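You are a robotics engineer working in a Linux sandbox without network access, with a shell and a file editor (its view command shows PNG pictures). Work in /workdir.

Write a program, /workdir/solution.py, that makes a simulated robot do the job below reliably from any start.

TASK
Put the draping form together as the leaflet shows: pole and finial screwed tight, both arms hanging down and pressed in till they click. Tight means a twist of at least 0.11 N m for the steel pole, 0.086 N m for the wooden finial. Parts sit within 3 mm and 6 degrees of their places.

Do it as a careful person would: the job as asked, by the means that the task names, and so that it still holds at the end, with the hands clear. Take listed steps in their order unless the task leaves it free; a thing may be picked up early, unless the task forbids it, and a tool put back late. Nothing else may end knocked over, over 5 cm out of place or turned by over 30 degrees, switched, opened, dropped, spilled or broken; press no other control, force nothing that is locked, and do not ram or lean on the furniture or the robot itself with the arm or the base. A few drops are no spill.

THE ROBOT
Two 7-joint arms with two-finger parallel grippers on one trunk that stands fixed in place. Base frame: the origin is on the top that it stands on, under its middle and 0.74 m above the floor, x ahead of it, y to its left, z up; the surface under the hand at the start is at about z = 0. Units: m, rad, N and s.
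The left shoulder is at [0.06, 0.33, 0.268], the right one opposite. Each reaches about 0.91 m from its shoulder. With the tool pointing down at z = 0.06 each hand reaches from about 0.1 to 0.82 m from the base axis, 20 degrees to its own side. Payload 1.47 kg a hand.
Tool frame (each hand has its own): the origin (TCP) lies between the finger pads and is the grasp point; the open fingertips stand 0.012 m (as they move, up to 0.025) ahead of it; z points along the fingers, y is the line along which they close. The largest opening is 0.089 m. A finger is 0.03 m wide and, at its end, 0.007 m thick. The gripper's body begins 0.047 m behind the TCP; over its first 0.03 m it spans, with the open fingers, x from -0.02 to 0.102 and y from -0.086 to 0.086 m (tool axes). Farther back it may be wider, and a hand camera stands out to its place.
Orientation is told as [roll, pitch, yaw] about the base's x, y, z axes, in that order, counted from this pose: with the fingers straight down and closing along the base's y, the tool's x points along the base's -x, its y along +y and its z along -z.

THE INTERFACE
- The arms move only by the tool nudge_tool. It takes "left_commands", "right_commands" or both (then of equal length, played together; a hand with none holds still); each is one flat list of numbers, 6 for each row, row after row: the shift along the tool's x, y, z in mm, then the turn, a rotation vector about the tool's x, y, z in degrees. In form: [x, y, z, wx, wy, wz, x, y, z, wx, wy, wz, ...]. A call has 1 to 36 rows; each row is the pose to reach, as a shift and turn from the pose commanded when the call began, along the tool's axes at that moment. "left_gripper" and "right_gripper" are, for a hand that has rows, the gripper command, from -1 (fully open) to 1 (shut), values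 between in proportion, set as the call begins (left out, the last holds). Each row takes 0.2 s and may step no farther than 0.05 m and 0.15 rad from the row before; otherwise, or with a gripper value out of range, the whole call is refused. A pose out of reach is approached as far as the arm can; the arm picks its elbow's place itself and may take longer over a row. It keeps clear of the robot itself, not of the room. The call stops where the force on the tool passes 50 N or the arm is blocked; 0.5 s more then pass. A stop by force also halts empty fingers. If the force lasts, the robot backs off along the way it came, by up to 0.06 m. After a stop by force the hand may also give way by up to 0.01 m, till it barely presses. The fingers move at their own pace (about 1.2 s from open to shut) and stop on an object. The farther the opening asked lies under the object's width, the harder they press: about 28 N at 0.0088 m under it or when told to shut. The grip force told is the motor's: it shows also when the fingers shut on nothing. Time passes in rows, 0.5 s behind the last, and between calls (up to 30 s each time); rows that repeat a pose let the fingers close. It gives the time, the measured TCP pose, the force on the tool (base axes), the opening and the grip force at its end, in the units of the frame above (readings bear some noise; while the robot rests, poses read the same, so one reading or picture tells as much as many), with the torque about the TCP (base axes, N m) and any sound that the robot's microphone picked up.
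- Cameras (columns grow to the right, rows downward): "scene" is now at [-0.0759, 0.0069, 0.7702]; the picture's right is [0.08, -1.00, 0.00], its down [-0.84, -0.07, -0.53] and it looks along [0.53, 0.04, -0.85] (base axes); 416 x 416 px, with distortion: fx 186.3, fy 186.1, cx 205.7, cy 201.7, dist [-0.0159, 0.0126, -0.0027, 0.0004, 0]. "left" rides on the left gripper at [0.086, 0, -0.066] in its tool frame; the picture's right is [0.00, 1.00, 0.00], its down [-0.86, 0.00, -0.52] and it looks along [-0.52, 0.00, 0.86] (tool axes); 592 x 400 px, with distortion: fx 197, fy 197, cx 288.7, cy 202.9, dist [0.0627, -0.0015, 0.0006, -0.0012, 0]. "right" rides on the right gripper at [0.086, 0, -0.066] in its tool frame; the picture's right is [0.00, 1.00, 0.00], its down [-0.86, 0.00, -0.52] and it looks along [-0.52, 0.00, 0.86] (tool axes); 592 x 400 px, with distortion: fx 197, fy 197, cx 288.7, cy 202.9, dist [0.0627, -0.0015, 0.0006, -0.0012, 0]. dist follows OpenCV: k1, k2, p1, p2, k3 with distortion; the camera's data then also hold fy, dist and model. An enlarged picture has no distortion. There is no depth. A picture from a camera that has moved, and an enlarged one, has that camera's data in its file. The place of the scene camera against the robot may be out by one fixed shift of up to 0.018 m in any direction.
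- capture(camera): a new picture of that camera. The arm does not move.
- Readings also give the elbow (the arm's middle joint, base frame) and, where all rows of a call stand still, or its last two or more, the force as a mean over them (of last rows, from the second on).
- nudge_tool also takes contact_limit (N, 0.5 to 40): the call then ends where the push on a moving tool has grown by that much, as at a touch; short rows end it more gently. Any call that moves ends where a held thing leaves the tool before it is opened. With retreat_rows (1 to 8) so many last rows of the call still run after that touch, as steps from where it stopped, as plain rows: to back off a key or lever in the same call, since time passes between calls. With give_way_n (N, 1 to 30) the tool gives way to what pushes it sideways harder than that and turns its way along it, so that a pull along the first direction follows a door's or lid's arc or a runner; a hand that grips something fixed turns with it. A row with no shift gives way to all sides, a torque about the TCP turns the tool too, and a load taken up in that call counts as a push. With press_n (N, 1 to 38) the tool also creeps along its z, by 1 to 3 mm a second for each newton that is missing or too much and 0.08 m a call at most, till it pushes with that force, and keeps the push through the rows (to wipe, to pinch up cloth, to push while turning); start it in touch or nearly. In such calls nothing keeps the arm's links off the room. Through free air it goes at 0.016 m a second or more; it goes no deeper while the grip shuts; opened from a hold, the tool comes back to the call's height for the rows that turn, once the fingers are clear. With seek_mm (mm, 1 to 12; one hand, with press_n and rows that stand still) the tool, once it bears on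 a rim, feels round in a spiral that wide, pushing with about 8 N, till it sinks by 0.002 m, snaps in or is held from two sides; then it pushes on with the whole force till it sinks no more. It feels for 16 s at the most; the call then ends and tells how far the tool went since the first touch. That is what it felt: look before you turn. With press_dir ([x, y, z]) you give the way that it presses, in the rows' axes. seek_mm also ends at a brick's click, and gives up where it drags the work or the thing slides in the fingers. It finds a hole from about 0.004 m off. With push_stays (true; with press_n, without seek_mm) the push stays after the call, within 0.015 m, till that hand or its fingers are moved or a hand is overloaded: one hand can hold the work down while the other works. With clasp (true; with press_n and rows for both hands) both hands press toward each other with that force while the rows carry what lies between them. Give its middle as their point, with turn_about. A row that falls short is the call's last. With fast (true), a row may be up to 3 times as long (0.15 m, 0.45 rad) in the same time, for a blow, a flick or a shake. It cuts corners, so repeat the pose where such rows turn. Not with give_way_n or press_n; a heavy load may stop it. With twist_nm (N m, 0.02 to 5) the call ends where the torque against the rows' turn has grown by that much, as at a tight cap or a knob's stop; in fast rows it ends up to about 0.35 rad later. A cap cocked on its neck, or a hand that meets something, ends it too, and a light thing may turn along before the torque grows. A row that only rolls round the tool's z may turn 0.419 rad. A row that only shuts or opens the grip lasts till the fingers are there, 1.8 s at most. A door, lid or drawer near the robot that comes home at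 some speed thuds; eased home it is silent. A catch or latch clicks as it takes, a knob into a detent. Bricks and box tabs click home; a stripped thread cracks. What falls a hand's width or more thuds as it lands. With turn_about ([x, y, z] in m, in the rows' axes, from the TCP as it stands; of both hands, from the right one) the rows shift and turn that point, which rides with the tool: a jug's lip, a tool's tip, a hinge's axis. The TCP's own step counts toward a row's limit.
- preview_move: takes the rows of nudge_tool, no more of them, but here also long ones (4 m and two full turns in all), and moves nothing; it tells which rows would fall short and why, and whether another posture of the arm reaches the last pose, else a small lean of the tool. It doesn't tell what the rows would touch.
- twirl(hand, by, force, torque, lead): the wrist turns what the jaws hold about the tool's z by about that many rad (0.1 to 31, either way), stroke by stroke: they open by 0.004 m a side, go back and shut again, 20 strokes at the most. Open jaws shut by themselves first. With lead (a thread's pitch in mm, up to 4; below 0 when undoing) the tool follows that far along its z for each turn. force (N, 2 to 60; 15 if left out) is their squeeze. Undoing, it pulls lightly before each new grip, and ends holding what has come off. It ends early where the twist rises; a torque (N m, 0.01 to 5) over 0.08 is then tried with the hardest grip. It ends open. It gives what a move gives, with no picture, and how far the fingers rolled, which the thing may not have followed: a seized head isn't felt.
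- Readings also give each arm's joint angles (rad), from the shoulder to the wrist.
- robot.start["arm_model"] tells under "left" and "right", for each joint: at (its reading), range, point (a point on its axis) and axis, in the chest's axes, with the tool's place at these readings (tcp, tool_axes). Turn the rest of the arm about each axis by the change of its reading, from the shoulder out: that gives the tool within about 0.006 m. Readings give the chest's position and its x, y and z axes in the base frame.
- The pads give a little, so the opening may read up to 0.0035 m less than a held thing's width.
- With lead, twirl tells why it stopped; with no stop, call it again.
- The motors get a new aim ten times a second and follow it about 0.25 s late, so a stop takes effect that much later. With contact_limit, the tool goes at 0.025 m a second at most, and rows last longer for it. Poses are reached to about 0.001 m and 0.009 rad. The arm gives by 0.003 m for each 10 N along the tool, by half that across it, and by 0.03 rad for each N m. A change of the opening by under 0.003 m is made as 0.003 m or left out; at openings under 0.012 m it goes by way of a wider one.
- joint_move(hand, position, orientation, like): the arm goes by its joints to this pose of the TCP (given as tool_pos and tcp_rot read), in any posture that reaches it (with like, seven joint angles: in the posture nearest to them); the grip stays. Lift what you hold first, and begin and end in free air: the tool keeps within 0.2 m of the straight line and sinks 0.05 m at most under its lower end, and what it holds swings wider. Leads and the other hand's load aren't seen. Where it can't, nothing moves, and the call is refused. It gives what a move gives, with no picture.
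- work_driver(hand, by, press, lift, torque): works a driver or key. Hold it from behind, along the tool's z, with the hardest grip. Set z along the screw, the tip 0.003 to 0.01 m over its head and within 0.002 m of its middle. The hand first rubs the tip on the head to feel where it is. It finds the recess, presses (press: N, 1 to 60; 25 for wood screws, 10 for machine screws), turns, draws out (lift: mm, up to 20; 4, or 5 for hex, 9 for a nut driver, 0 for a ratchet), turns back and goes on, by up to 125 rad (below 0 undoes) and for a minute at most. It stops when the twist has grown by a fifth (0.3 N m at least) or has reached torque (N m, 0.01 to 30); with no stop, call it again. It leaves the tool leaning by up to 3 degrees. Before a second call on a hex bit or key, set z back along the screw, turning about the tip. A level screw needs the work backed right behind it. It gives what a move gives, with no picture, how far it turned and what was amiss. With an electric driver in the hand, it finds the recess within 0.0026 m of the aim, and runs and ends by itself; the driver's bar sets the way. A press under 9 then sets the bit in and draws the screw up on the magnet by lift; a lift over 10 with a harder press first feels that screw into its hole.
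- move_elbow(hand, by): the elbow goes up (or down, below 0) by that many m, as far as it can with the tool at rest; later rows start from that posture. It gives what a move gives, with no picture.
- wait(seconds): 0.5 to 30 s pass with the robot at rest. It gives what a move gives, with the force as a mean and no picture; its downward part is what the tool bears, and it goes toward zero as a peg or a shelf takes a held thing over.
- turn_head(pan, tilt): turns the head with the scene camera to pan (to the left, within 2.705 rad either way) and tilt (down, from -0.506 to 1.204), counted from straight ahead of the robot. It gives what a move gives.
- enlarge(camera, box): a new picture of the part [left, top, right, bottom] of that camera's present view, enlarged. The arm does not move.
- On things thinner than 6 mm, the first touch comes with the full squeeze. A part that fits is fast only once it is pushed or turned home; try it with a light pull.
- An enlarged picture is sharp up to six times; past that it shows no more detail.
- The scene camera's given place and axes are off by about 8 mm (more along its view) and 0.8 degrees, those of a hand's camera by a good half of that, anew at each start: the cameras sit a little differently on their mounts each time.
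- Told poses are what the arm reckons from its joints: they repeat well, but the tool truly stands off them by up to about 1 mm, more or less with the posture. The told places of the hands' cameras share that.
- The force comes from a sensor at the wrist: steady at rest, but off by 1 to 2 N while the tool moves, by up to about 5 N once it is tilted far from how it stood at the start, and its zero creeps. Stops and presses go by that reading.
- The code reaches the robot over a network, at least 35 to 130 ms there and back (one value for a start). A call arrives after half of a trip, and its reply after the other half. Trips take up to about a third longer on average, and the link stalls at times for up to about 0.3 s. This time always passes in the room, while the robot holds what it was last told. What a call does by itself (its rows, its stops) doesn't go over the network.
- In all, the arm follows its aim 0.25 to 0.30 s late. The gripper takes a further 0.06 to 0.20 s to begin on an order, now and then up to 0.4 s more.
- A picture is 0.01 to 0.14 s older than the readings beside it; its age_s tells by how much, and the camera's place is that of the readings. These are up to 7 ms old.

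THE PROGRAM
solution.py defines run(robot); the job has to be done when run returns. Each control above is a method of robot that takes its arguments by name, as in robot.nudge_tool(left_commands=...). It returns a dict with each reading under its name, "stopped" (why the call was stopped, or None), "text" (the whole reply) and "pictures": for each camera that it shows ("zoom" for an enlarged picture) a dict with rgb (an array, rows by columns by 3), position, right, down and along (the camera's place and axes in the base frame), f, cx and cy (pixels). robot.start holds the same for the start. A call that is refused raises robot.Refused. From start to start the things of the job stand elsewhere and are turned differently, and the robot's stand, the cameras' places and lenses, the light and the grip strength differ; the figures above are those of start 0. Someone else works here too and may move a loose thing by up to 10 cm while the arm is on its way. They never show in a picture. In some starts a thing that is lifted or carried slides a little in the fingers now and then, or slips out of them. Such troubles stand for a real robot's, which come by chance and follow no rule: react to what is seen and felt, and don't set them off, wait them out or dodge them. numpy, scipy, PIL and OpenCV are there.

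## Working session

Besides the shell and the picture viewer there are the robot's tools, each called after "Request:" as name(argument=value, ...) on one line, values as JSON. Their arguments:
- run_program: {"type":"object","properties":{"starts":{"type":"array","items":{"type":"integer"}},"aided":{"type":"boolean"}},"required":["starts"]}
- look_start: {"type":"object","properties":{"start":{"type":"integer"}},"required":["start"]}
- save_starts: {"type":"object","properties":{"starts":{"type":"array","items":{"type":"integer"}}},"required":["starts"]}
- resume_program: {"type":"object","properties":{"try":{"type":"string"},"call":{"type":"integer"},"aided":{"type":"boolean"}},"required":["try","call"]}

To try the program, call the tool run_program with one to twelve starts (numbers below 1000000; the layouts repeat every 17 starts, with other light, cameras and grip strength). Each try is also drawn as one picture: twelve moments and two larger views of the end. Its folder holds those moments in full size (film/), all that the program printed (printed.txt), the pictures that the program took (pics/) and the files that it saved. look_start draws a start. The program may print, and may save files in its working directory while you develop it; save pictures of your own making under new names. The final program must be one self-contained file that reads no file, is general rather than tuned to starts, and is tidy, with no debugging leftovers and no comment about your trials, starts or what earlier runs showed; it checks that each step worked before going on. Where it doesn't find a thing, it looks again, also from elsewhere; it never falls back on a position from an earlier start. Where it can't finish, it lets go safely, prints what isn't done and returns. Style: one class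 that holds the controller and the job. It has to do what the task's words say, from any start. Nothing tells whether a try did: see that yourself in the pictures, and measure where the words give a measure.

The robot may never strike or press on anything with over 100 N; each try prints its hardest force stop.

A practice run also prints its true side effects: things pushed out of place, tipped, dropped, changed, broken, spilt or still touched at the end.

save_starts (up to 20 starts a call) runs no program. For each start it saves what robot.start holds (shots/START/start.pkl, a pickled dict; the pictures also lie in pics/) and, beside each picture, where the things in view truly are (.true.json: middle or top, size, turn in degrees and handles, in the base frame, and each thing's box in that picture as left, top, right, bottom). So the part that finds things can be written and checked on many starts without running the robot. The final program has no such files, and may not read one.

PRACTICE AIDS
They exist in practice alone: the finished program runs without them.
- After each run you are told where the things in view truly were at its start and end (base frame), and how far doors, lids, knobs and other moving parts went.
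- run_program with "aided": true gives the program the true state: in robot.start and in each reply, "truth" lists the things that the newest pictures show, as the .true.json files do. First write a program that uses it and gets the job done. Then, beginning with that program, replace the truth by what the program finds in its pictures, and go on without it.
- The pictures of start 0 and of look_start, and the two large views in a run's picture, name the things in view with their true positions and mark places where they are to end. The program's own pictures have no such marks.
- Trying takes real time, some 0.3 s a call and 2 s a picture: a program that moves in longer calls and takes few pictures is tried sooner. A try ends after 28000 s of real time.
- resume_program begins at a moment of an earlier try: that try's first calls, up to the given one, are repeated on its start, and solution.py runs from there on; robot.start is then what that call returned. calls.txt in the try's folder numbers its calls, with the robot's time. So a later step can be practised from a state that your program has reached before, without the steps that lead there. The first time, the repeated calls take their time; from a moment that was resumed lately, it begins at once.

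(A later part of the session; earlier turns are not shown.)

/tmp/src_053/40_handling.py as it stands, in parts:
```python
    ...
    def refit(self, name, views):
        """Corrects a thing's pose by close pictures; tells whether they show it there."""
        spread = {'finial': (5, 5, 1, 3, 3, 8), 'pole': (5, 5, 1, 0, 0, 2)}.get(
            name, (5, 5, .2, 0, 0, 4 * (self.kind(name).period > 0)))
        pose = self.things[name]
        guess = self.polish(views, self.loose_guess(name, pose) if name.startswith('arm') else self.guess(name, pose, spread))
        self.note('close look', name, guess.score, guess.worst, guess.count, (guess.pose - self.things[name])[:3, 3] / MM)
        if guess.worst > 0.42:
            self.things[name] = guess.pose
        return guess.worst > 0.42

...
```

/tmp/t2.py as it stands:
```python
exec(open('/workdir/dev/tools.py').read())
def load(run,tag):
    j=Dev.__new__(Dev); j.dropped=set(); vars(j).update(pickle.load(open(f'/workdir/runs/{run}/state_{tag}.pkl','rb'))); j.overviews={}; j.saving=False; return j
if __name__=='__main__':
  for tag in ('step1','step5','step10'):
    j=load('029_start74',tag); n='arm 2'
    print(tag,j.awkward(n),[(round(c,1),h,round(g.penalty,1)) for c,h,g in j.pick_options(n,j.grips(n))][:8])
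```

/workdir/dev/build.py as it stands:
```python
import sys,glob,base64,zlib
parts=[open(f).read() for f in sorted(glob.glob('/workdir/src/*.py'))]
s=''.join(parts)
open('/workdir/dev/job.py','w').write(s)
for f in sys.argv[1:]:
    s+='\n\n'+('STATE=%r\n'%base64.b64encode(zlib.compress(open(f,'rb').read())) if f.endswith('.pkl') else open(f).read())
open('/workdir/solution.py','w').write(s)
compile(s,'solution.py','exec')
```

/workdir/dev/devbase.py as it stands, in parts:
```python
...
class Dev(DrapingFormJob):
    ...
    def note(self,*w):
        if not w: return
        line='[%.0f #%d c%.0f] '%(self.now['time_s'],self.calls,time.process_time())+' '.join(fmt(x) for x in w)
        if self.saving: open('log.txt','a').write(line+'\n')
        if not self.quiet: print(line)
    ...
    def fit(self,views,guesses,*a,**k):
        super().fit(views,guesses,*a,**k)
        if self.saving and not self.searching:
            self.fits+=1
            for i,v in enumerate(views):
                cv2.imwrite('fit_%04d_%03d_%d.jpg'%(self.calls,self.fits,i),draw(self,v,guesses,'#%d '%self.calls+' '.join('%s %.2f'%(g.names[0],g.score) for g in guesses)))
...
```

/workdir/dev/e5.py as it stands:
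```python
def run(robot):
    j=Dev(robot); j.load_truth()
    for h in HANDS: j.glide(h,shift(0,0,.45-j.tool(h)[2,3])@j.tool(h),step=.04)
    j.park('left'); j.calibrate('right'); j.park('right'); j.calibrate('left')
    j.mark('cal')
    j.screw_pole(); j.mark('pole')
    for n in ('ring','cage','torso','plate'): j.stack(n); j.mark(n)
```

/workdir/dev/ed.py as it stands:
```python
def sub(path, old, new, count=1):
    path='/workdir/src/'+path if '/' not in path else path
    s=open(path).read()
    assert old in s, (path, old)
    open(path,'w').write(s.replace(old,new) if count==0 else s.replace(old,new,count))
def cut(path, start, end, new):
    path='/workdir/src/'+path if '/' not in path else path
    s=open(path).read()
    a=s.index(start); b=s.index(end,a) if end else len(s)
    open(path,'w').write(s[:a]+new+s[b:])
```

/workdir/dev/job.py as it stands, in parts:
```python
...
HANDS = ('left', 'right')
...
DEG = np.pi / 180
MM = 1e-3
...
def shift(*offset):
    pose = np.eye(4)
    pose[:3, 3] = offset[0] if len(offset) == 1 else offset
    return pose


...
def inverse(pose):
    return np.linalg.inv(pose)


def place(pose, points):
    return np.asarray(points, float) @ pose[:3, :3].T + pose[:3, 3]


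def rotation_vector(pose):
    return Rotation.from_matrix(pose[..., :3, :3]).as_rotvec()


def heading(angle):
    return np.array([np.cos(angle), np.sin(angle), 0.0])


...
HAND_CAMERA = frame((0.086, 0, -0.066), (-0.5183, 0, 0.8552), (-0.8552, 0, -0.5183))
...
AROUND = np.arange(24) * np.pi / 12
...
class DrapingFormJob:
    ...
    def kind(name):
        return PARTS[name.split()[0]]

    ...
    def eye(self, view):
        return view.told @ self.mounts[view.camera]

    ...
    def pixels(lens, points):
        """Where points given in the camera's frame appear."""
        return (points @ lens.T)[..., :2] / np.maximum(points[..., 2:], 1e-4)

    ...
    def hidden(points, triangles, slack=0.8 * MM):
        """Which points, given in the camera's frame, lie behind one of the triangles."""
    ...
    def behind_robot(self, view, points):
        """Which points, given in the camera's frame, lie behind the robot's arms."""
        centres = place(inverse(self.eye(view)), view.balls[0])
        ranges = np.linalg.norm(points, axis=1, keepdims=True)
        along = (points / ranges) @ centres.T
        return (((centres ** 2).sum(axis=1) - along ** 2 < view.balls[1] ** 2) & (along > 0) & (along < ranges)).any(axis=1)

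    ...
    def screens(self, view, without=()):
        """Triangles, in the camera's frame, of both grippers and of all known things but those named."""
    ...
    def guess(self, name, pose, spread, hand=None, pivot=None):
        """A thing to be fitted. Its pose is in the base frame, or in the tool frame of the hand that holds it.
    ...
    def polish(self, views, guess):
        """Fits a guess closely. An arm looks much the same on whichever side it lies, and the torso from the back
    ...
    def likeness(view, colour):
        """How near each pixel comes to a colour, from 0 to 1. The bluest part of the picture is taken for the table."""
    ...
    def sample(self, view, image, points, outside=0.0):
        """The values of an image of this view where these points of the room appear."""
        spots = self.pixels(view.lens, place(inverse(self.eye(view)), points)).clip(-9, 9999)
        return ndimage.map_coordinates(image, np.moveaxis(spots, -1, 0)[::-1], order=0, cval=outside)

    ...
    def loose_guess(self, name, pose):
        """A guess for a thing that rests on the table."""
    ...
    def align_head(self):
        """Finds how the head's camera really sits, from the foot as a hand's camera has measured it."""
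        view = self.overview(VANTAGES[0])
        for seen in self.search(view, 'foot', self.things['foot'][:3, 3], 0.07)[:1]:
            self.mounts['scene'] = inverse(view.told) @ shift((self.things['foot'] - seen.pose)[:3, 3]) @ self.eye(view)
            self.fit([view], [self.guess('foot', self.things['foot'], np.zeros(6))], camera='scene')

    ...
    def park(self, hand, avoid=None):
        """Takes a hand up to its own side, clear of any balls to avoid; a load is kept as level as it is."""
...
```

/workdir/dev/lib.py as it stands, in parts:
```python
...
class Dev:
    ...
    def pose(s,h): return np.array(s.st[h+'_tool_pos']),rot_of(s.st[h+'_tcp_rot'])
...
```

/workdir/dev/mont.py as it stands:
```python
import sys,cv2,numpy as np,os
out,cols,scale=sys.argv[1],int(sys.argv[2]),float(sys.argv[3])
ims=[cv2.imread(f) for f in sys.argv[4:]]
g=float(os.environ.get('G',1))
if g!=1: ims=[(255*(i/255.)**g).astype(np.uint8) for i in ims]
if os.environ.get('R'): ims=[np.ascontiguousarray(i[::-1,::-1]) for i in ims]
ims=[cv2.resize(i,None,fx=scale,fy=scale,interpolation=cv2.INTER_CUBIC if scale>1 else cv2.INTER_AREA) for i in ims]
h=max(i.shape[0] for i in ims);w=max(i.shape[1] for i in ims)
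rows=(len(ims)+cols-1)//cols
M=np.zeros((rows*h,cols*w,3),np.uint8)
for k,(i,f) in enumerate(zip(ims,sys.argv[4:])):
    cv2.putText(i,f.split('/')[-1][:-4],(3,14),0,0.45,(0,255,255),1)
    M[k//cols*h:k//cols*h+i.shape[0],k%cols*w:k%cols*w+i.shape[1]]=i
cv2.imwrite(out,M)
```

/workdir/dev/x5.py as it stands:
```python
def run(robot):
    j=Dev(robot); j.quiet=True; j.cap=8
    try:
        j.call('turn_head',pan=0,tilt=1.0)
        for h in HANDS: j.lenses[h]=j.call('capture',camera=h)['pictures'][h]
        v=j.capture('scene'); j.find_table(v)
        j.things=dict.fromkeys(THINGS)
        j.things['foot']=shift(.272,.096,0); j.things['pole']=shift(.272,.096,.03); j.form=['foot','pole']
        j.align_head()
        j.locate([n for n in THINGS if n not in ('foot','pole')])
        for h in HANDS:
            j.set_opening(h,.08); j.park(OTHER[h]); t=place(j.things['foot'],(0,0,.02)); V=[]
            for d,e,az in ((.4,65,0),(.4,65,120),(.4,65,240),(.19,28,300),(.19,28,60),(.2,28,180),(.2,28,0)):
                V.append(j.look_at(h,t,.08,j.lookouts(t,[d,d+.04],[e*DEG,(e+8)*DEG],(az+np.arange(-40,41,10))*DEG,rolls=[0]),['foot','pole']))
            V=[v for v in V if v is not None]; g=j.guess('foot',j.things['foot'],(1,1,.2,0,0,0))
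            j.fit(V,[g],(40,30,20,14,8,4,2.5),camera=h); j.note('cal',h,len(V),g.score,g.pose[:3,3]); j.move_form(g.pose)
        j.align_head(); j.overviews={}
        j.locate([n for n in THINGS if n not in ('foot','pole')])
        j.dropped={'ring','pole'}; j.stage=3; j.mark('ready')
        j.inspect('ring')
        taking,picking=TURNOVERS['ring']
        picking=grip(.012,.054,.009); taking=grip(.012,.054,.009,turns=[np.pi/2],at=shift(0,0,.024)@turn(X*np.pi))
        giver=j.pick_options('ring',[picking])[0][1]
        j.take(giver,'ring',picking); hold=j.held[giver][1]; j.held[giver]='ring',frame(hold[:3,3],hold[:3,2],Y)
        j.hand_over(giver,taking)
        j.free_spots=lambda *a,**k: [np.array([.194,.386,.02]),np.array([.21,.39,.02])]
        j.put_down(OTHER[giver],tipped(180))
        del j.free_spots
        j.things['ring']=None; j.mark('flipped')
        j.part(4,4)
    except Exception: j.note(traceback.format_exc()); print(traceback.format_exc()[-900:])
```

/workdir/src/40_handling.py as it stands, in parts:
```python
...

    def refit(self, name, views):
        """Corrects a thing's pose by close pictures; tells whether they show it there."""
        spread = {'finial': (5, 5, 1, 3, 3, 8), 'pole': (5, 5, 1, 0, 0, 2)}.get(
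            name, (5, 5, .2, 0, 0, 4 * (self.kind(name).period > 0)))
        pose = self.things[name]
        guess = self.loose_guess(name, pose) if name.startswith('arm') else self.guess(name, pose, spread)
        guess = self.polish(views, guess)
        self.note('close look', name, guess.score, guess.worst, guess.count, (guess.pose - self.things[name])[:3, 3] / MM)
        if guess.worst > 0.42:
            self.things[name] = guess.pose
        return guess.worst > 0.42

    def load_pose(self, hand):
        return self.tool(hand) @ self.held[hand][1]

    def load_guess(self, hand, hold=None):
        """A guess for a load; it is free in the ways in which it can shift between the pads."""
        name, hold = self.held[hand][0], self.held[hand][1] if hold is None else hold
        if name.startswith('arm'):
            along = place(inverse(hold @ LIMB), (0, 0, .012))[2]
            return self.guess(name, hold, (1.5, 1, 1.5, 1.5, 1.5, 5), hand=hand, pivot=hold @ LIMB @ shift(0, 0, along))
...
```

```bash
cd /workdir; grep -v "  best\|  option" runs/057_start110/log.txt | tail -n +10 | cut -c1-170 | head -40; cat > dev/t10.py <<'EOF'
exec(open('/tmp/t2.py').read().split("if __name__")[0])
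import glob
def rec(f):
    w,s=pickle.load(open(f,'rb')); j=Dev.__new__(Dev); vars(j).update(s); j.dropped=set(); j.saving=False; j.quiet=True
    v=SimpleNamespace(**w); v.rgb=cv2.imdecode(w['jpg'],1); return j,v
for run in sorted(glob.glob('/workdir/runs/05[17]_start*')):
    out={}
    for f in sorted(glob.glob(run+'/rec_*.pkl'))[:60]:
        j,v=rec(f); P=j.things.get('ring')
        if P is None or 'ring' in j.form: continue
        top=place(P,[0.018*heading(a)+.024*Z for a in AROUND]); q=place(inverse(j.eye(v)),top); uv=j.pixels(v.lens,q)
        if (uv<5).any() or (uv>np.array(v.rgb.shape[1::-1])-5).any() or j.behind_robot(v,q).any() or j.hidden(q,np.concatenate(j.screens(v,['ring']))).any(): continue
        L=[j.sample(v,j.likeness(v,c),top).mean() for c in('velvet','wood')]
        t=[np.median(j.sample(v,v.tints[...,k],top)) for k in range(3)]
        out.setdefault(v.camera,[]).append(L+t)
    for c,a in out.items(): print(run[-8:],c,len(a),np.min(a,0).round(2),np.median(a,0).round(2))
EOF
python3 - < dev/t10.py
```

```text
[752 #37 c16] cal left 6 0.6323 [0.2733 0.0929 0]
[788 #62 c19] cal right 6 0.8288 [0.272 0.095 0]
[788 #71 c65]   located scene leaflet 0.6702 [0.6702 0.2702 -0]
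[788 #71 c66]   located scene torso 0.5832 [0.4 0.0332 -0]
[788 #71 c67]   located scene block 0.9178 [0.3583 0.3735 -0]
[788 #71 c69]   located scene cage 0.9075 [0.5033 0.4404 0.0001]
[788 #71 c69]   located scene ring 0.6498 [0.2793 0.3786 -0]
[788 #71 c71]   located scene finial 0.332 [0.106 0.7019 0.0298]
[788 #71 c71]   located scene plate 0.9313 [0.4243 0.1667 -0]
[788 #71 c73]   located scene arm 1 0.8745 [0.1506 -0.2033 0.0257]
[788 #71 c74]   located scene arm 2 0.2152 [0.7185 0.7843 0.0259]
[852 #74 c122]   located left torso 0.6294 [0.4011 0.0376 -0]
[852 #74 c126]   located left finial 0.4311 [0.4203 0.0811 0.0094]
[852 #74 c127]   located left arm 2 0.6316 [0.349 -0.2142 0.0257]
[884 #77 c181]   located left finial 0.4473 [0.4119 0.0907 0.0094]
[916 #80 c236]   located left finial 0.8337 [0.4823 -0.115 0]
[916 #80 c236] MARK ready
[939 #90 c243] inspected ring [0.598 0.2861 0.3187 0.256 0.5941 0.3477 0.3699 0.3249 0] 0.5853 [0.2767 0.3768 0] [0.00 0.00 1.00]
[950 #96 c244] close look ring 0.5882 0.5882 320 [0.3102 -0.1979 -0.0025]
[951 #98 c245] close look ring 0.4955 0.4884 633 [-0.223 0.5071 -0.0418]
[957 #101 c245] closed ring 0.0539 27.6 [0 0.5 -0.8]
[959 #103 c245] load ring 0.9165 262 [-2.08 0.88 3.84] [0.1724 -0.5716 -0.0351]
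[962 #104 c246]   hand over 32 [4.25 4.43 4.46 4.47]
[968 #108 c246] load ring 0.8509 266 [2.22 1.15 1.39] [0.2359 0.4697 0.0449]
[973 #112 c247] taker sees 0.7438 342 [1.11 2.33 -3.22]
[978 #114 c247] closed ring 0.0512 27 [0.20 -1.40 3.30]
[981 #118 c247] handed 0.6267 600 [0.5349 0.3482 -0.9468] [1.32 0.42 -0.05]
[981 #118 c247] Traceback (most recent call last):
  File "solution.py", line 2851, in run
    j.put_down(OTHER[giver],tipped(180))
    ~~~~~~~~~~^^^^^^^^^^^^^^^^^^^^^^^^^^
  File "solution.py", line 1829, in put_down
    raise Setback(f'no place was found for the {name}')
<run_path>.Setback: no place was found for the ring

start102 left 12 [ 0.19  0.    0.46 -0.07 -0.85] [ 0.95  0.04  0.89 -0.04 -0.39]
start102 right 2 [ 0.31  0.05  0.03 -0.04 -0.61] [ 0.63  0.05  0.48 -0.02 -0.22]
start102 scene 5 [ 0.99  0.01  0.97 -0.02 -0.6 ] [ 0.99  0.01  0.98 -0.02 -0.58]
start104 left 8 [ 0.09  0.    0.49 -0.07 -0.71] [ 0.95  0.03  0.89 -0.05 -0.35]
start104 right 2 [ 0.09  0.09  0.16 -0.01 -1.51] [ 0.15  0.1   0.24 -0.01 -1.23]
start104 scene 2 [ 0.99  0.02  0.98 -0.02 -0.6 ] [ 0.99  0.02  0.98 -0.02 -0.59]
start105 scene 5 [ 0.85  0.    0.89 -0.01 -0.66] [ 0.87  0.07  0.91 -0.01 -0.56]
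start105 left 3 [ 0.65  0.05  0.71 -0.06 -0.6 ] [ 0.86  0.1   0.79 -0.06 -0.28]
start106 left 8 [ 0.22  0.    0.51 -0.08 -0.95] [ 0.98  0.02  0.93 -0.02 -0.55]
start106 scene 4 [ 0.92  0.04  0.85 -0.04 -0.79] [ 0.94  0.06  0.86 -0.03 -0.67]
start107 left 7 [ 0.38  0.01  0.53 -0.07 -0.67] [ 0.84  0.07  0.86 -0.04 -0.6 ]
start107 scene 5 [ 0.95  0.    1.   -0.01 -0.66] [ 1.    0.    1.08 -0.01 -0.62]
start109 left 10 [ 0.07  0.01  0.41 -0.13 -0.88] [ 0.88  0.05  0.91 -0.04 -0.37]
start109 scene 2 [ 0.92  0.05  0.95 -0.02 -0.56] [ 0.93  0.05  0.95 -0.01 -0.56]
start110 left 5 [ 0.81  0.    0.77 -0.06 -0.65] [ 0.97  0.01  1.02 -0.02 -0.6 ]
```

```bash
cd /workdir; python3 - <<'EOF'
s=open('dev/x5.py').read()
s=s.replace("        j.align_head(); j.overviews={}","        j.park('right'); j.align_head(); j.overviews={}")
s=s.replace("        j.free_spots=lambda *a,**k: [np.array([.194,.386,.02]),np.array([.21,.39,.02])]\n","").replace("        del j.free_spots\n","")
s=s.replace("(1,1,.2,0,0,0)","(8,8,.2,0,0,0)").replace("j.fit(V,[g],(40,30,20,14,8,4,2.5),camera=h)","j.fit(V,[g],(40,30,20,14,8,4,2.5),camera=h); j.note(j.mounts[h][:3,3]/MM,rotation_vector(j.mounts[h])/DEG)")
s=s.replace("for h in HANDS:\n            j.set_opening","for h in HANDS[::-1]:\n            j.set_opening").replace("j.park('right');","j.park('left');")
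open('dev/x5.py','w').write(s)
EOF
python3 dev/build.py dev/devbase.py dev/x5.py; python3 dev/mont.py /tmp/a.png 3 0.8 $(ls runs/057_start110/fit_0037*.jpg)
```

```text
(no output)
```

View /tmp/a.png

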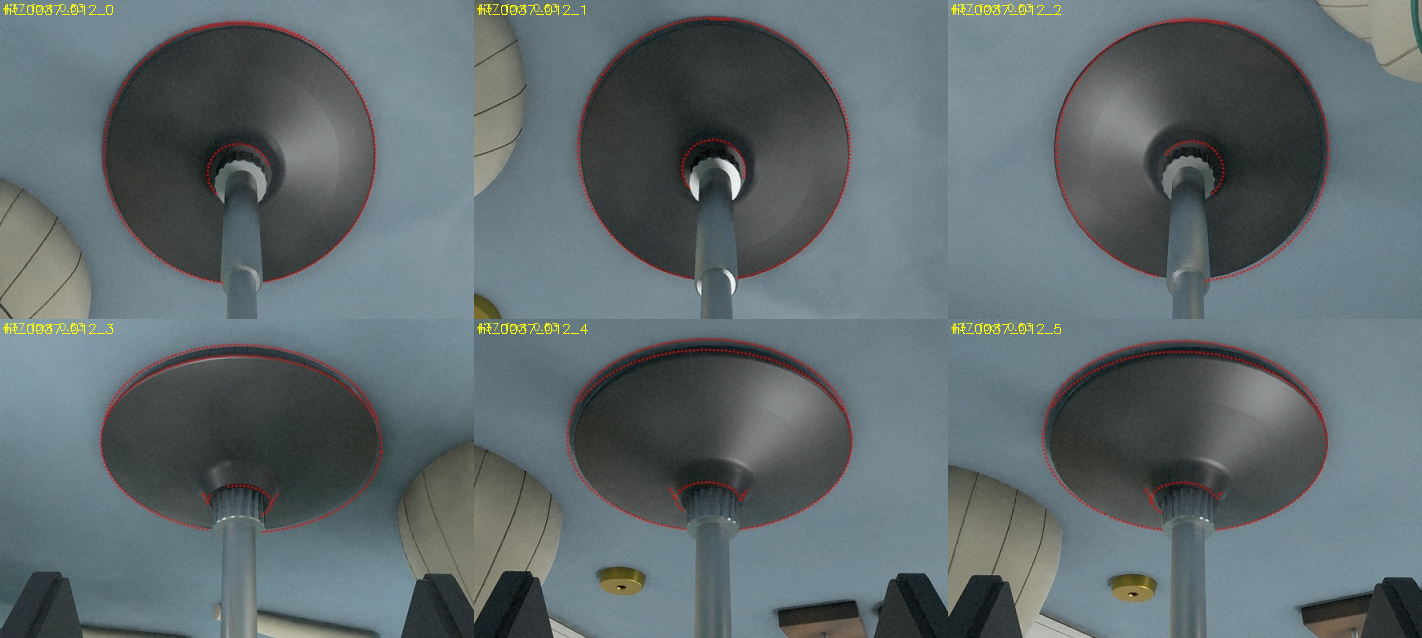

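Request:
resume_program(try="054_start110", call=432)

```text
start 110: the program ran to its end; ended at 1229 s after 411 calls; force stops 0; side effects: none; picture: runs/058_start110/film.png
truly, at the start (base frame, m): cast iron foot middle [0.219, 0.166, 0.022], turned -160.0 degrees; ring pincushion middle [0.236, 0.4, 0.012], turned -179.0 degrees; skirt cage middle [0.499, 0.443, 0.039], turned -111.0 degrees; linen torso middle [0.398, 0.036, 0.131], turned -101.0 degrees; neck plate middle [0.423, 0.169, 0.005], turned 52.0 degrees; steel pole middle [0.365, 0.403, 0.119], turned -109.0 degrees; wooden finial middle [0.149, 0.031, 0.015], turned 56.0 degrees; padded arm middle [0.089, -0.163, 0.016], turned 61.0 degrees; padded arm middle [0.287, -0.17, 0.016], turned 53.0 degrees; peg block middle [0.355, 0.375, 0.015], turned -109.0 degrees; draping form leaflet middle [0.669, 0.275, 0.133], turned -109.0 degrees
truly, at the end (base frame, m): cast iron foot middle [0.272, 0.096, 0.022], turned -165.0 degrees; ring pincushion middle [0.449, 0.268, 0.012], turned -145.0 degrees; skirt cage middle [0.499, 0.443, 0.039], turned -111.0 degrees; linen torso middle [0.398, 0.036, 0.131], turned -101.0 degrees; neck plate middle [0.423, 0.169, 0.005], turned 52.0 degrees; steel pole middle [0.272, 0.096, 0.133], turned -169.0 degrees; wooden finial middle [0.477, -0.118, 0.021], turned -156.0 degrees; padded arm middle [0.089, -0.163, 0.016], turned 61.0 degrees; padded arm middle [0.287, -0.17, 0.016], turned 53.0 degrees
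the pincushion: the ring is not where it was
the pincushion: the ring is not where it was
the pincushion: the ring is not where it was
the pincushion: the ring is not where it was
the pincushion: the ring is not where it was
the pincushion: the ring is not where it was
the pincushion: the ring is not where it was
the pincushion: the ring is not where it was
Not done: the pincushion, the cage, making room, the torso, the neck plate, the finial, the first arm, the second arm, setting the torso straight
```

```bash
cd /workdir; grep -v "  best\|  option" runs/058_start110/log.txt | cut -c1-170 | grep -v located | head -42;  python3 dev/mont.py /tmp/a.png 4 0.6 $(ls runs/058_start110/fit_*.jpg | awk -F_ '$3>=135 && $3<=190' | grep -v "_s.jpg" | tail -12)
```

```text
[752 #36 c16] [-1.65 -0.15 3.09] [-0.1255 -0.1302 -0.1285]
[752 #36 c16] cal right 6 0.8261 [0.2718 0.095 0]
[790 #64 c20] [-0.22 -2.65 5.05] [-0.05 -0.14 -1.41]
[790 #64 c20] cal left 6 0.6159 [0.2732 0.0926 0]
[797 #76 c33] MARK ready
[821 #82 c40] inspected ring [0.5478 0.3098 0.2874 0.2657 0.5465 0.3818 0.3498 0.3382 0] 0.4851 [0.2761 0.3771 0] [0.00 0.00 1.00]
[834 #89 c41] close look ring 0.5836 0.5836 319 [0.9177 -0.5821 -0.0091]
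[835 #91 c41] close look ring 0.544 0.5409 627 [-0.0883 0.1212 -0.072]
[841 #94 c41] closed ring 0.0539 27.4 [-0.1 0.5 -0.5]
[843 #96 c41] load ring 0.9186 263 [-1.92 0.16 3.98] [0.1398 -0.6116 -0.0422]
[845 #97 c43]   hand over 41 [4.46 4.59 4.65 4.65]
[845 #97 c43] REFUSED False [1.43 -0.77 -1.23 2.68 2.25 -1.00 0.65] [1.24 -0.40 -0.82 2.35 1.72 -0.02 0.46]
[845 #97 c43] REFUSED False [1.43 -0.77 -1.23 2.68 2.25 -1.00 0.65] [1.24 -0.40 -0.82 2.35 1.72 -0.02 0.46]
[845 #97 c43] REFUSED True [1.43 -0.77 -1.23 2.68 2.25 -1.00 0.65] [1.24 -0.40 -0.82 2.35 1.72 -0.02 0.46]
[850 #100 c43] STRAYED None [1.34 -0.61 -1.06 2.54 2.02 -0.58 0.56] [1.44 -0.74 -1.10 2.56 1.89 -0.70 0.66]
[850 #100 c43] REFUSED True [1.44 -0.74 -1.10 2.56 1.89 -0.70 0.66] [1.24 -0.38 -0.76 2.29 1.54 0.13 0.47]
[853 #103 c43] STRAYED None [1.34 -0.56 -0.93 2.43 1.72 -0.29 0.56] [1.52 -0.73 -1.02 2.44 1.57 -0.46 0.63]
[853 #103 c43] REFUSED True [1.52 -0.73 -1.02 2.44 1.57 -0.46 0.63] [1.28 -0.37 -0.72 2.23 1.38 0.25 0.45]
[855 #105 c43] STRAYED None [1.42 -0.59 -0.90 2.36 1.49 -0.17 0.56] [1.60 -0.72 -0.99 2.33 1.51 -0.33 0.44]
[855 #105 c43] REFUSED False [1.60 -0.72 -0.99 2.33 1.51 -0.33 0.44] [1.44 -0.23 -0.74 2.08 1.37 0.19 0.53]
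[855 #105 c43] REFUSED False [1.60 -0.72 -0.99 2.33 1.51 -0.33 0.44] [1.44 -0.23 -0.74 2.08 1.37 0.19 0.53]
[855 #105 c43] REFUSED True [1.60 -0.72 -0.99 2.33 1.51 -0.33 0.44] [1.44 -0.23 -0.74 2.08 1.37 0.19 0.53]
[858 #107 c43] STRAYED None [1.52 -0.48 -0.86 2.21 1.44 -0.07 0.49] [1.87 -0.70 -1.02 2.10 1.69 -0.35 0.07]
[858 #107 c43] REFUSED True [1.87 -0.70 -1.02 2.10 1.69 -0.35 0.07] [1.58 -0.22 -0.75 1.96 1.46 0.18 0.35]
[865 #114 c43] load ring 0.6207 260 [-0.00 2.13 1.39] [-0.32 1.40 -0.01]
[869 #116 c44] REFUSED False [-0.20 0.48 -0.37 2.28 0.98 2.31 -1.95] [-0.55 0.77 0.03 2.12 1.24 2.34 -2.22]
[869 #116 c45] REFUSED True [-0.20 0.48 -0.37 2.28 0.98 2.31 -1.95] [-0.55 0.77 0.03 2.12 1.24 2.34 -2.22]
[874 #119 c45] STRAYED None [-0.55 0.77 0.03 2.12 1.24 2.34 -2.22] [-0.34 0.78 -0.18 2.11 1.30 2.47 -2.27]
[876 #122 c46] taker sees 0.3644 384 [2.65 -0.59 -1.43]
[881 #124 c46] closed ring 0.0512 27.1 [3.30 -0.50 0.20]
[884 #128 c46] handed 0.6382 599 [-1.22 0.17 3.23] [0.2058 0.3453 -0.0113]
[899 #136 c48] load ring 0.6081 311 [0.38 0.71 1.92] [-0.20 1.24 0.00]
[902 #137 c48] set down ring 1.102 [-0.3 -0.4 0.7] [0.009 -0.022 -0.9997]
[904 #140 c49] close look ring 0.7005 0.7005 368 [0.2719 -0.5057 -0.0481]
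[904 #140 c49] MARK flipped
[911 #150 c49] refresh 0.8832 104 [0.0615 0.6043 0.0045] ['ring']
[931 #169 c56] inspected ring [0.6998 0.3649 0.1914 0.234 0.7043 0.4004 0] 0.4882 [0.5392 -0.0286 0.0242] [0.00 0.00 -1.00]
[931 #169 c56] tilt ring 180
[937 #173 c57] close look ring 0.7944 0.7944 364 [0.0897 0.2657 0.0717]
[939 #175 c57] close look ring 0.8028 0.7909 743 [-0.0176 -0.0015 0.1617]
[944 #178 c57] closed ring 0.0536 27.5 [0 -0.4 -0.4]
[947 #180 c58] load ring 0.8077 318 [0.1258 0.0641 -0.173] [-0.1212 -0.5757 -0.0315]
```

View /tmp/a.png

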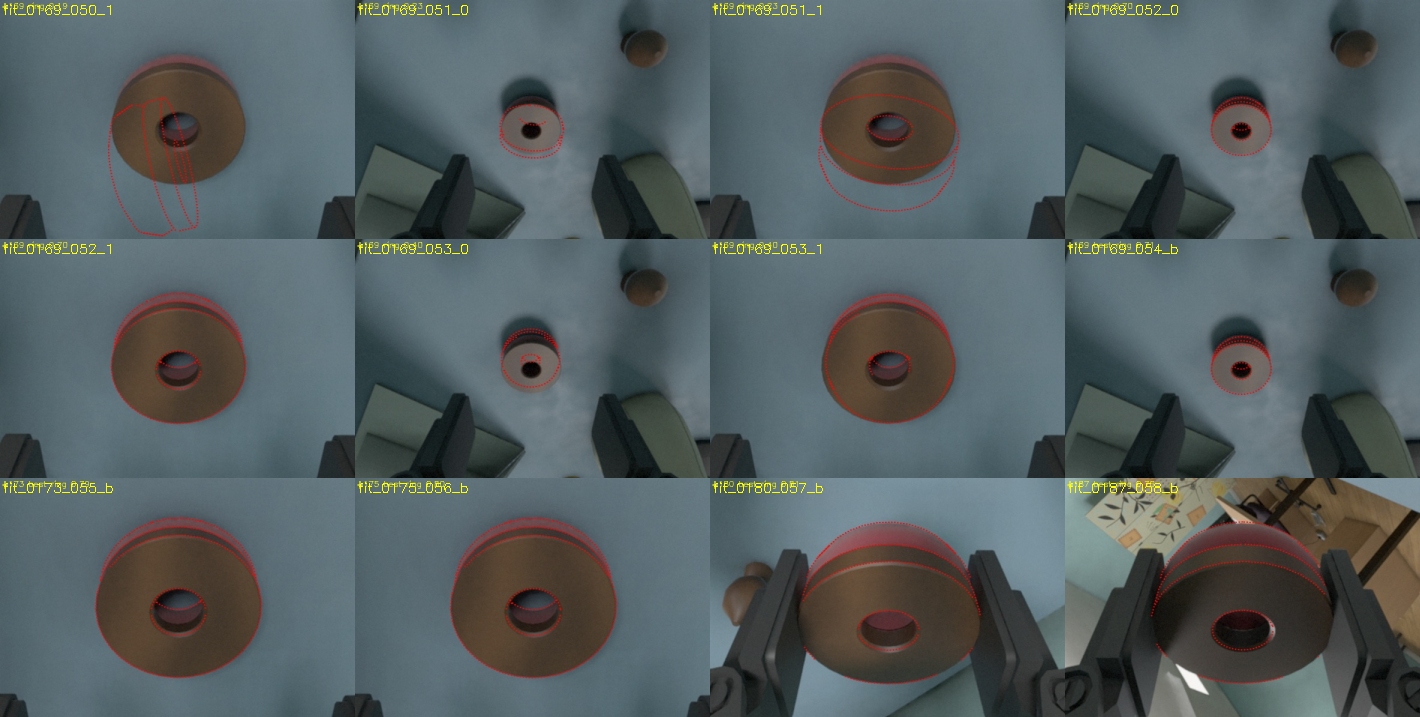

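```bash
cd /workdir; grep -v "  best\|  option\|REFUSED" runs/058_start110/log.txt | cut -c1-170 | grep -v located | awk -F'[#c ]' '$3>=180' | head -34;  python3 dev/mont.py /tmp/a.png 4 0.6 $(ls runs/058_start110/fit_*.jpg | awk -F_ '$3>=200 && $3<=275' | grep "_b.jpg" | head -8)
```

```text
[947 #180 c58] load ring 0.8077 318 [0.1258 0.0641 -0.173] [-0.1212 -0.5757 -0.0315]
[948 #181 c59]   hand over 53 [3.76 4.05 4.36 4.45]
[957 #187 c59] load ring 0.7571 306 [1.85 1.06 -1.51] [0.096 0.1853 -0.046]
[972 #200 c60] taker sees 0.7599 224 [-2.37 -2.36 2.32]
[981 #205 c60] closed ring 0.0536 26.9 [-1.40 0.40 -2.50]
[984 #209 c60] handed 0.548 657 [-0.303 0.5592 -0.5386] [0.8978 -0.1785 -0.0326]
[994 #215 c62] load ring 0.8949 264 [1.37 -0.44 -0.60] [0.1422 0.4766 0.0284]
[998 #217 c62] set down ring -0.3043 [0.10 0.60 -1.20] [0.0042 0.0016 1]
[1001 #220 c62] close look ring 0.4901 0.4901 314 [-0.53 -1.40 -0.01]
[1001 #220 c62] tilt ring 0.2581
[1006 #224 c63] close look ring 0.6066 0.6066 289 [2.26 0.89 -0.06]
[1008 #226 c63] close look ring 0.4546 0.3516 603 [-0.0684 0.2076 -0.2381]
[1008 #226 c63] SETBACK the pincushion the ring is not where it was 
[1008 #226 c63] MARK setback_4_0
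[1012 #235 c64] refresh 0.861 104 [0.1793 0.4155 0.0055] []
[1025 #243 c72] inspected ring [0.544 0.3313 0.4098 0.3062 0.549 0.3405 0.3096 0.3702 0] 0.466 [0.4504 0.2662 -0.0001] [0.00 0.00 1.00]
[1025 #243 c72] tilt ring 0
[1034 #247 c73] close look ring 0.6021 0.6021 293 [-2.22 -1.09 -0.04]
[1035 #249 c73] close look ring 0.4548 0.2946 612 [-0.149 -0.2596 -0.46]
[1035 #249 c73] SETBACK the pincushion the ring is not where it was 
[1035 #249 c73] MARK setback_4_1
[1043 #259 c74] refresh 0.8521 103 [0.0804 0.5287 0.0081] []
[1058 #267 c80] inspected ring [0.5043 0.3041 0.3055 0.2537 0.5023 0.3859 0.3867 0.4597 0] 0.4925 [0.4494 0.2675 -0] [0.00 0.00 1.00]
[1058 #267 c80] tilt ring 0
[1069 #272 c81] close look ring 0.643 0.643 292 [-1.52 -2.61 -0.05]
[1070 #274 c81] close look ring 0.4437 0.268 611 [-0.1906 -0.1859 -0.3714]
[1070 #274 c81] SETBACK the pincushion the ring is not where it was 
[1070 #274 c81] MARK setback_4_2
[1075 #284 c82] refresh 0.858 103 [-0.008 0.3844 0.0061] []
[1090 #293 c88] inspected ring [0.533 0.3012 0.3232 0.2364 0.5358 0.3468 0.308 0.3812 0] 0.5194 [0.4496 0.2676 0] [0.00 0.00 1.00]
[1090 #293 c88] tilt ring 0
[1097 #297 c89] close look ring 0.5629 0.5629 290 [1.21 0.89 -0.03]
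[1099 #299 c90] close look ring 0.4368 0.371 610 [-0.0376 0.1574 -0.5024]
[1099 #299 c90] SETBACK the pincushion the ring is not where it was 
```

View /tmp/a.png

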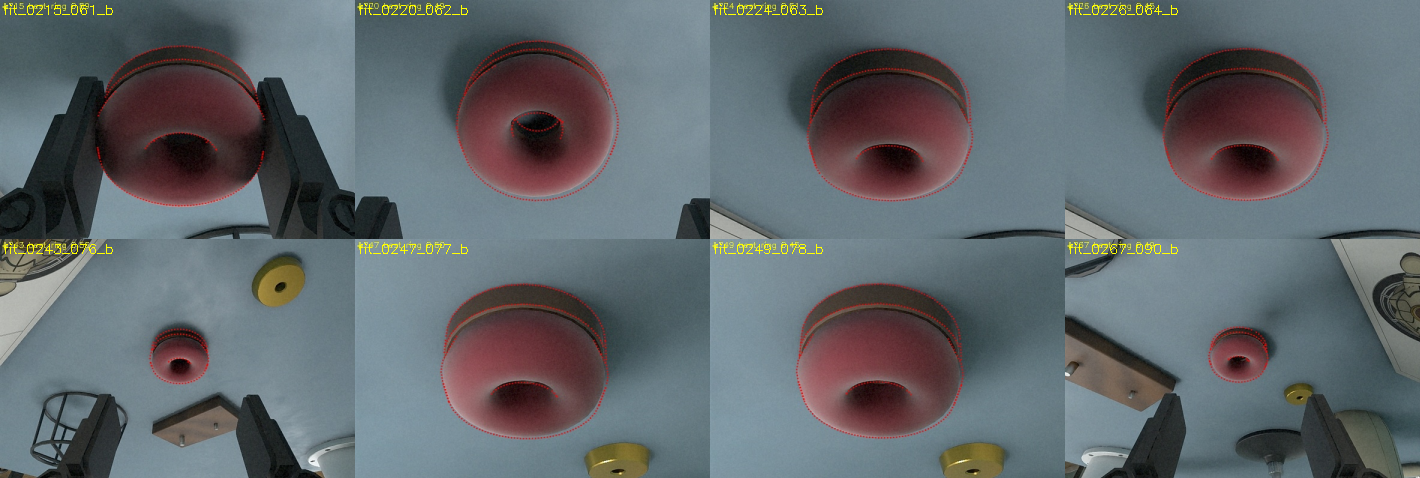

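```bash
cd /workdir; grep -h "calibrated" runs/05[1]_*/log.txt runs/04[0-4]_*/log.txt 2>/dev/null | cut -d' ' -f4- | cut -c1-120 | head -40; cat > dev/t11.py <<'EOF'
exec(open('/tmp/t2.py').read().split("if __name__")[0])
import glob
def rec(f):
    w,s=pickle.load(open(f,'rb')); j=Dev.__new__(Dev); vars(j).update(s); j.dropped=set(); j.saving=False; j.quiet=True
    v=SimpleNamespace(**w); v.rgb=cv2.imdecode(w['jpg'],1); return j,v
R=[rec(f) for f in sorted(glob.glob('/workdir/runs/058_start110/rec_*.pkl')) if 36<int(f[-8:-4])<=64]
j=R[-1][0]; V=[v for _,v in R if v.camera=='left']
for v in V:
    j.mounts['left']=np.eye(4); g=j.guess('foot',shift(.272,.096,0),(8,8,8,0,0,0)); j.fit([v],[g],(40,30,20,14,8,4,2.5))
    print(round(g.score,2),(g.pose[:3,3]-(.272,.096,0))/MM, 'in cam',v.told[:3,:3].T@(g.pose[:3,3]-(.272,.096,0))/MM, v.told[:3,3], np.abs(inverse(v.tools['left']@HAND_CAMERA)@v.told-np.eye(4)).max())
EOF
python3 - < dev/t11.py; grep "best left" runs/058_start110/log.txt | head -8
```

```text
calibrated left 7 0.8762 [0.2777 -0.0323 0] [-1.09 0.69 10.77] [-0.1137 0.0581 0.0861]
calibrated right 7 0.8848 [0.2773 -0.033 -0] [-2.35 3.31 -0.09] [-0.2983 0.2931 0.0711]
calibrated left 7 0.8752 [0.3918 -0.0276 0.0001] [-4.22 -1.63 4.83] [-0.6898 -0.0843 -0.245]
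calibrated right 7 0.7694 [0.3919 -0.0274 -0] [3.56 -4.15 -9.32] [0.373 0.0001 0.2289]
calibrated left 7 0.8708 [0.2591 -0.0579 0] [-0.96 1.70 8.39] [-0.3944 0.2009 0.1273]
calibrated right 7 0.867 [0.2589 -0.0574 -0.0001] [0.29 2.23 -14.66] [-0.0569 0.0022 0.048]
calibrated left 7 0.9068 [0.3089 0.1578 0] [1.77 3.84 -9.31] [-0.2484 -0.2703 -0.5128]
calibrated right 7 0.9147 [0.3087 0.1576 0] [-0.76 2.38 3.44] [0.4077 0.2465 0.0484]
calibrated left 7 0.8189 [0.253 -0.0852 -0] [2.80 -2.06 1.72] [-0.1525 -0.0478 0.0659]
calibrated right 7 0.8664 [0.2524 -0.0854 -0.0001] [1.37 1.82 2.96] [0.1369 -0.3314 -0.2381]
calibrated left 7 0.863 [0.3489 0.1009 -0] [5.07 0.11 -4.24] [-0.4529 -0.1306 0.0619]
calibrated right 7 0.9051 [0.3499 0.1011 0] [-2.06 2.15 -1.57] [0.131 -0.1845 -0.2328]
calibrated left 7 0.8193 [0.3928 -0.0265 -0] [1.30 -1.02 1.52] [-0.2244 0.4832 0.0167]
calibrated right 7 0.8326 [0.3914 -0.0267 -0.0001] [-2.79 0.25 -10.15] [-0.3414 0.1938 0.0512]
calibrated left 7 0.8585 [0.3491 0.1005 -0] [3.89 -1.24 0.50] [-0.6097 0.1405 -0.1019]
calibrated right 7 0.9238 [0.3485 0.1012 -0.0002] [1.30 7.24 -1.45] [-0.2468 -0.242 0.2641]
calibrated left 7 0.8763 [0.2172 0.1666 0.0002] [-2.93 -1.38 -5.92] [-0.2361 0.2147 -0.0821]
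calibrated right 7 0.9028 [0.2179 0.167 0.0001] [-1.39 1.38 1.21] [-0.004 -0.1903 0.0333]
calibrated left 6 0.8514 [0.1896 -0.1306 0] [5.74 -3.26 -6.85] [-0.2947 -0.0175 0.1351]
calibrated right 7 0.8753 [0.1887 -0.1314 -0.0001] [0.65 -4.21 0.19] [-0.0123 -0.2898 0.2538]
calibrated left 7 0.5209 [0.3501 -0.0159 -0.0001] [-0.65 -1.06 -4.70] [-0.5901 -0.0127 0.0221]
calibrated left 7 0.8138 [0.3863 -0.0948 -0] [0.52 -0.19 -4.75] [-0.395 -0.3009 0.4966]
calibrated right 7 0.9091 [0.3857 -0.0952 0.0001] [2.46 -2.03 -7.32] [-0.1258 -0.0616 -0.1689]
calibrated left 7 0.866 [0.1694 0.1122 0] [3.90 -3.47 1.66] [0.0459 0.1051 0.4578]
calibrated right 7 0.9018 [0.1682 0.1119 -0] [-4.33 1.24 -2.77] [-0.4925 -0.0448 -0.0595]
0.6 [ 0.2483 -1.3206  9.0137] in cam [-1.2668  2.1845 -8.7564] [0.161  0.0296 0.4413] 0.0020205848439168264
0.65 [-0.0907 -3.3197  9.9474] in cam [  0.0974  -0.2824 -10.4828] [ 0.2727 -0.0354  0.4415] 0.0027068836698121695
0.53 [ 1.9884 -3.5258  6.8303] in cam [ 3.9842  2.2574 -6.486 ] [0.4315 0.1518 0.3832] 0.001842805140954734
0.85 [ 1.7189 -3.4951  2.0064] in cam [2.3065 3.4653 1.3665] [0.3045 0.2775 0.1559] 0.0014081495503475913
0.64 [-1.9616 -5.1865  6.1324] in cam [-1.8259  1.8644 -7.845 ] [ 0.1525 -0.0489  0.1552] 0.0015487468426005346
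0.63 [-2.2582 -3.6917  5.3152] in cam [-1.3503  1.8703 -6.4543] [ 0.1238 -0.0322  0.1616] 0.001761779999627025
[761 #40 c17]   best left 36 36 0.6769 [-0.01 -0.69 0.56 2.15 0.55 1.73 -2.15]
[768 #44 c17]   best left 36 36 0.1677 [-0.01 -0.70 0.58 2.20 0.59 1.44 -1.14]
[771 #47 c18]   best left 36 36 0.2755 [-0.09 -0.57 0.59 2.26 0.24 1.30 0.72]
[776 #51 c18]   best left 36 32 2.354 [-0.11 -0.67 0.48 2.90 0.85 1.00 1.14]
[780 #55 c18]   best left 36 24 0.6964 [0.57 -0.17 0.70 2.49 -0.27 1.01 -0.85]
[787 #61 c19]   best left 20 0 inf [0 0 0 0 0 0 0]
[787 #61 c19]   best left 36 28 0.1362 [0.65 -0.27 0.67 2.57 -0.24 0.96 -1.00]
[790 #64 c21]   best left 48 48 0.8257 [-0.30 -0.58 -0.38 1.70 -0.22 1.99 -0.71]
```

```bash
cd /workdir; cat > dev/tmp_e.py <<'EOF'
exec(open('/workdir/dev/ed.py').read())
cut('40_handling.py', '''    def refit(self''', '''    def load_pose''', '''    def refit(self, name, views):
        """Corrects a thing's pose by close pictures; tells whether they show it there.

        They may show it a little too large or too small, as the camera's distance is the least well known."""
        spread = {'finial': (5, 5, 1, 3, 3, 8), 'pole': (5, 5, 1, 0, 0, 2)}.get(
            name, (5, 5, .2, 0, 0, 4 * (self.kind(name).period > 0)))
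        pose = self.things[name]
        guess = self.polish(views, self.loose_guess(name, pose) if name.startswith('arm') else self.guess(name, pose, spread))
        self.note('close look', name, guess.score, guess.worst, guess.count, (guess.pose - self.things[name])[:3, 3] / MM)
        pose = guess.pose
        if guess.worst <= 0.42:
            guess.spread[2] = 4 * MM
            self.fit(views, [guess])
            self.note('freer look', name, guess.score, guess.worst, guess.count, (guess.pose - pose)[:3, 3] / MM)
        found = guess.worst > 0.42 and np.linalg.norm((guess.pose - pose)[:3, 3]) < 0.008
        if found:
            self.things[name] = pose
        return found

''')
sub('40_handling.py', '''        guess = self.polish(views, self.loose_guess(name, pose) if name.startswith('arm') else self.guess(name, pose, spread))
''', '''        guess = self.loose_guess(name, pose) if name.startswith('arm') else self.guess(name, pose, spread)
        guess = self.polish(views, guess)
''')
EOF
python3 dev/tmp_e.py; python3 dev/build.py dev/devbase.py dev/x5.py
```

```text
(no output)
```

Request:
resume_program(try="054_start110", call=432)

```text
start 110: the program ran to its end; ended at 1036 s after 236 calls; force stops 0; side effects: none; picture: runs/059_start110/film.png
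truly, at the start (base frame, m): cast iron foot middle [0.219, 0.166, 0.022], turned -160.0 degrees; ring pincushion middle [0.236, 0.4, 0.012], turned -179.0 degrees; skirt cage middle [0.499, 0.443, 0.039], turned -111.0 degrees; linen torso middle [0.398, 0.036, 0.131], turned -101.0 degrees; neck plate middle [0.423, 0.169, 0.005], turned 52.0 degrees; steel pole middle [0.365, 0.403, 0.119], turned -109.0 degrees; wooden finial middle [0.149, 0.031, 0.015], turned 56.0 degrees; padded arm middle [0.089, -0.163, 0.016], turned 61.0 degrees; padded arm middle [0.287, -0.17, 0.016], turned 53.0 degrees; peg block middle [0.355, 0.375, 0.015], turned -109.0 degrees; draping form leaflet middle [0.669, 0.275, 0.133], turned -109.0 degrees
truly, at the end (base frame, m): cast iron foot middle [0.272, 0.096, 0.022], turned -165.0 degrees; ring pincushion middle [0.271, 0.096, 0.058], turned -55.0 degrees; skirt cage middle [0.499, 0.443, 0.039], turned -111.0 degrees; linen torso middle [0.398, 0.036, 0.131], turned -101.0 degrees; neck plate middle [0.423, 0.169, 0.005], turned 52.0 degrees; steel pole middle [0.272, 0.096, 0.133], turned -169.0 degrees; wooden finial middle [0.477, -0.118, 0.021], turned -156.0 degrees; padded arm middle [0.089, -0.163, 0.016], turned 61.0 degrees; padded arm middle [0.287, -0.17, 0.016], turned 53.0 degrees; peg block middle [0.355, 0.375, 0.015], turned -109.0 degrees
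reached step4
```

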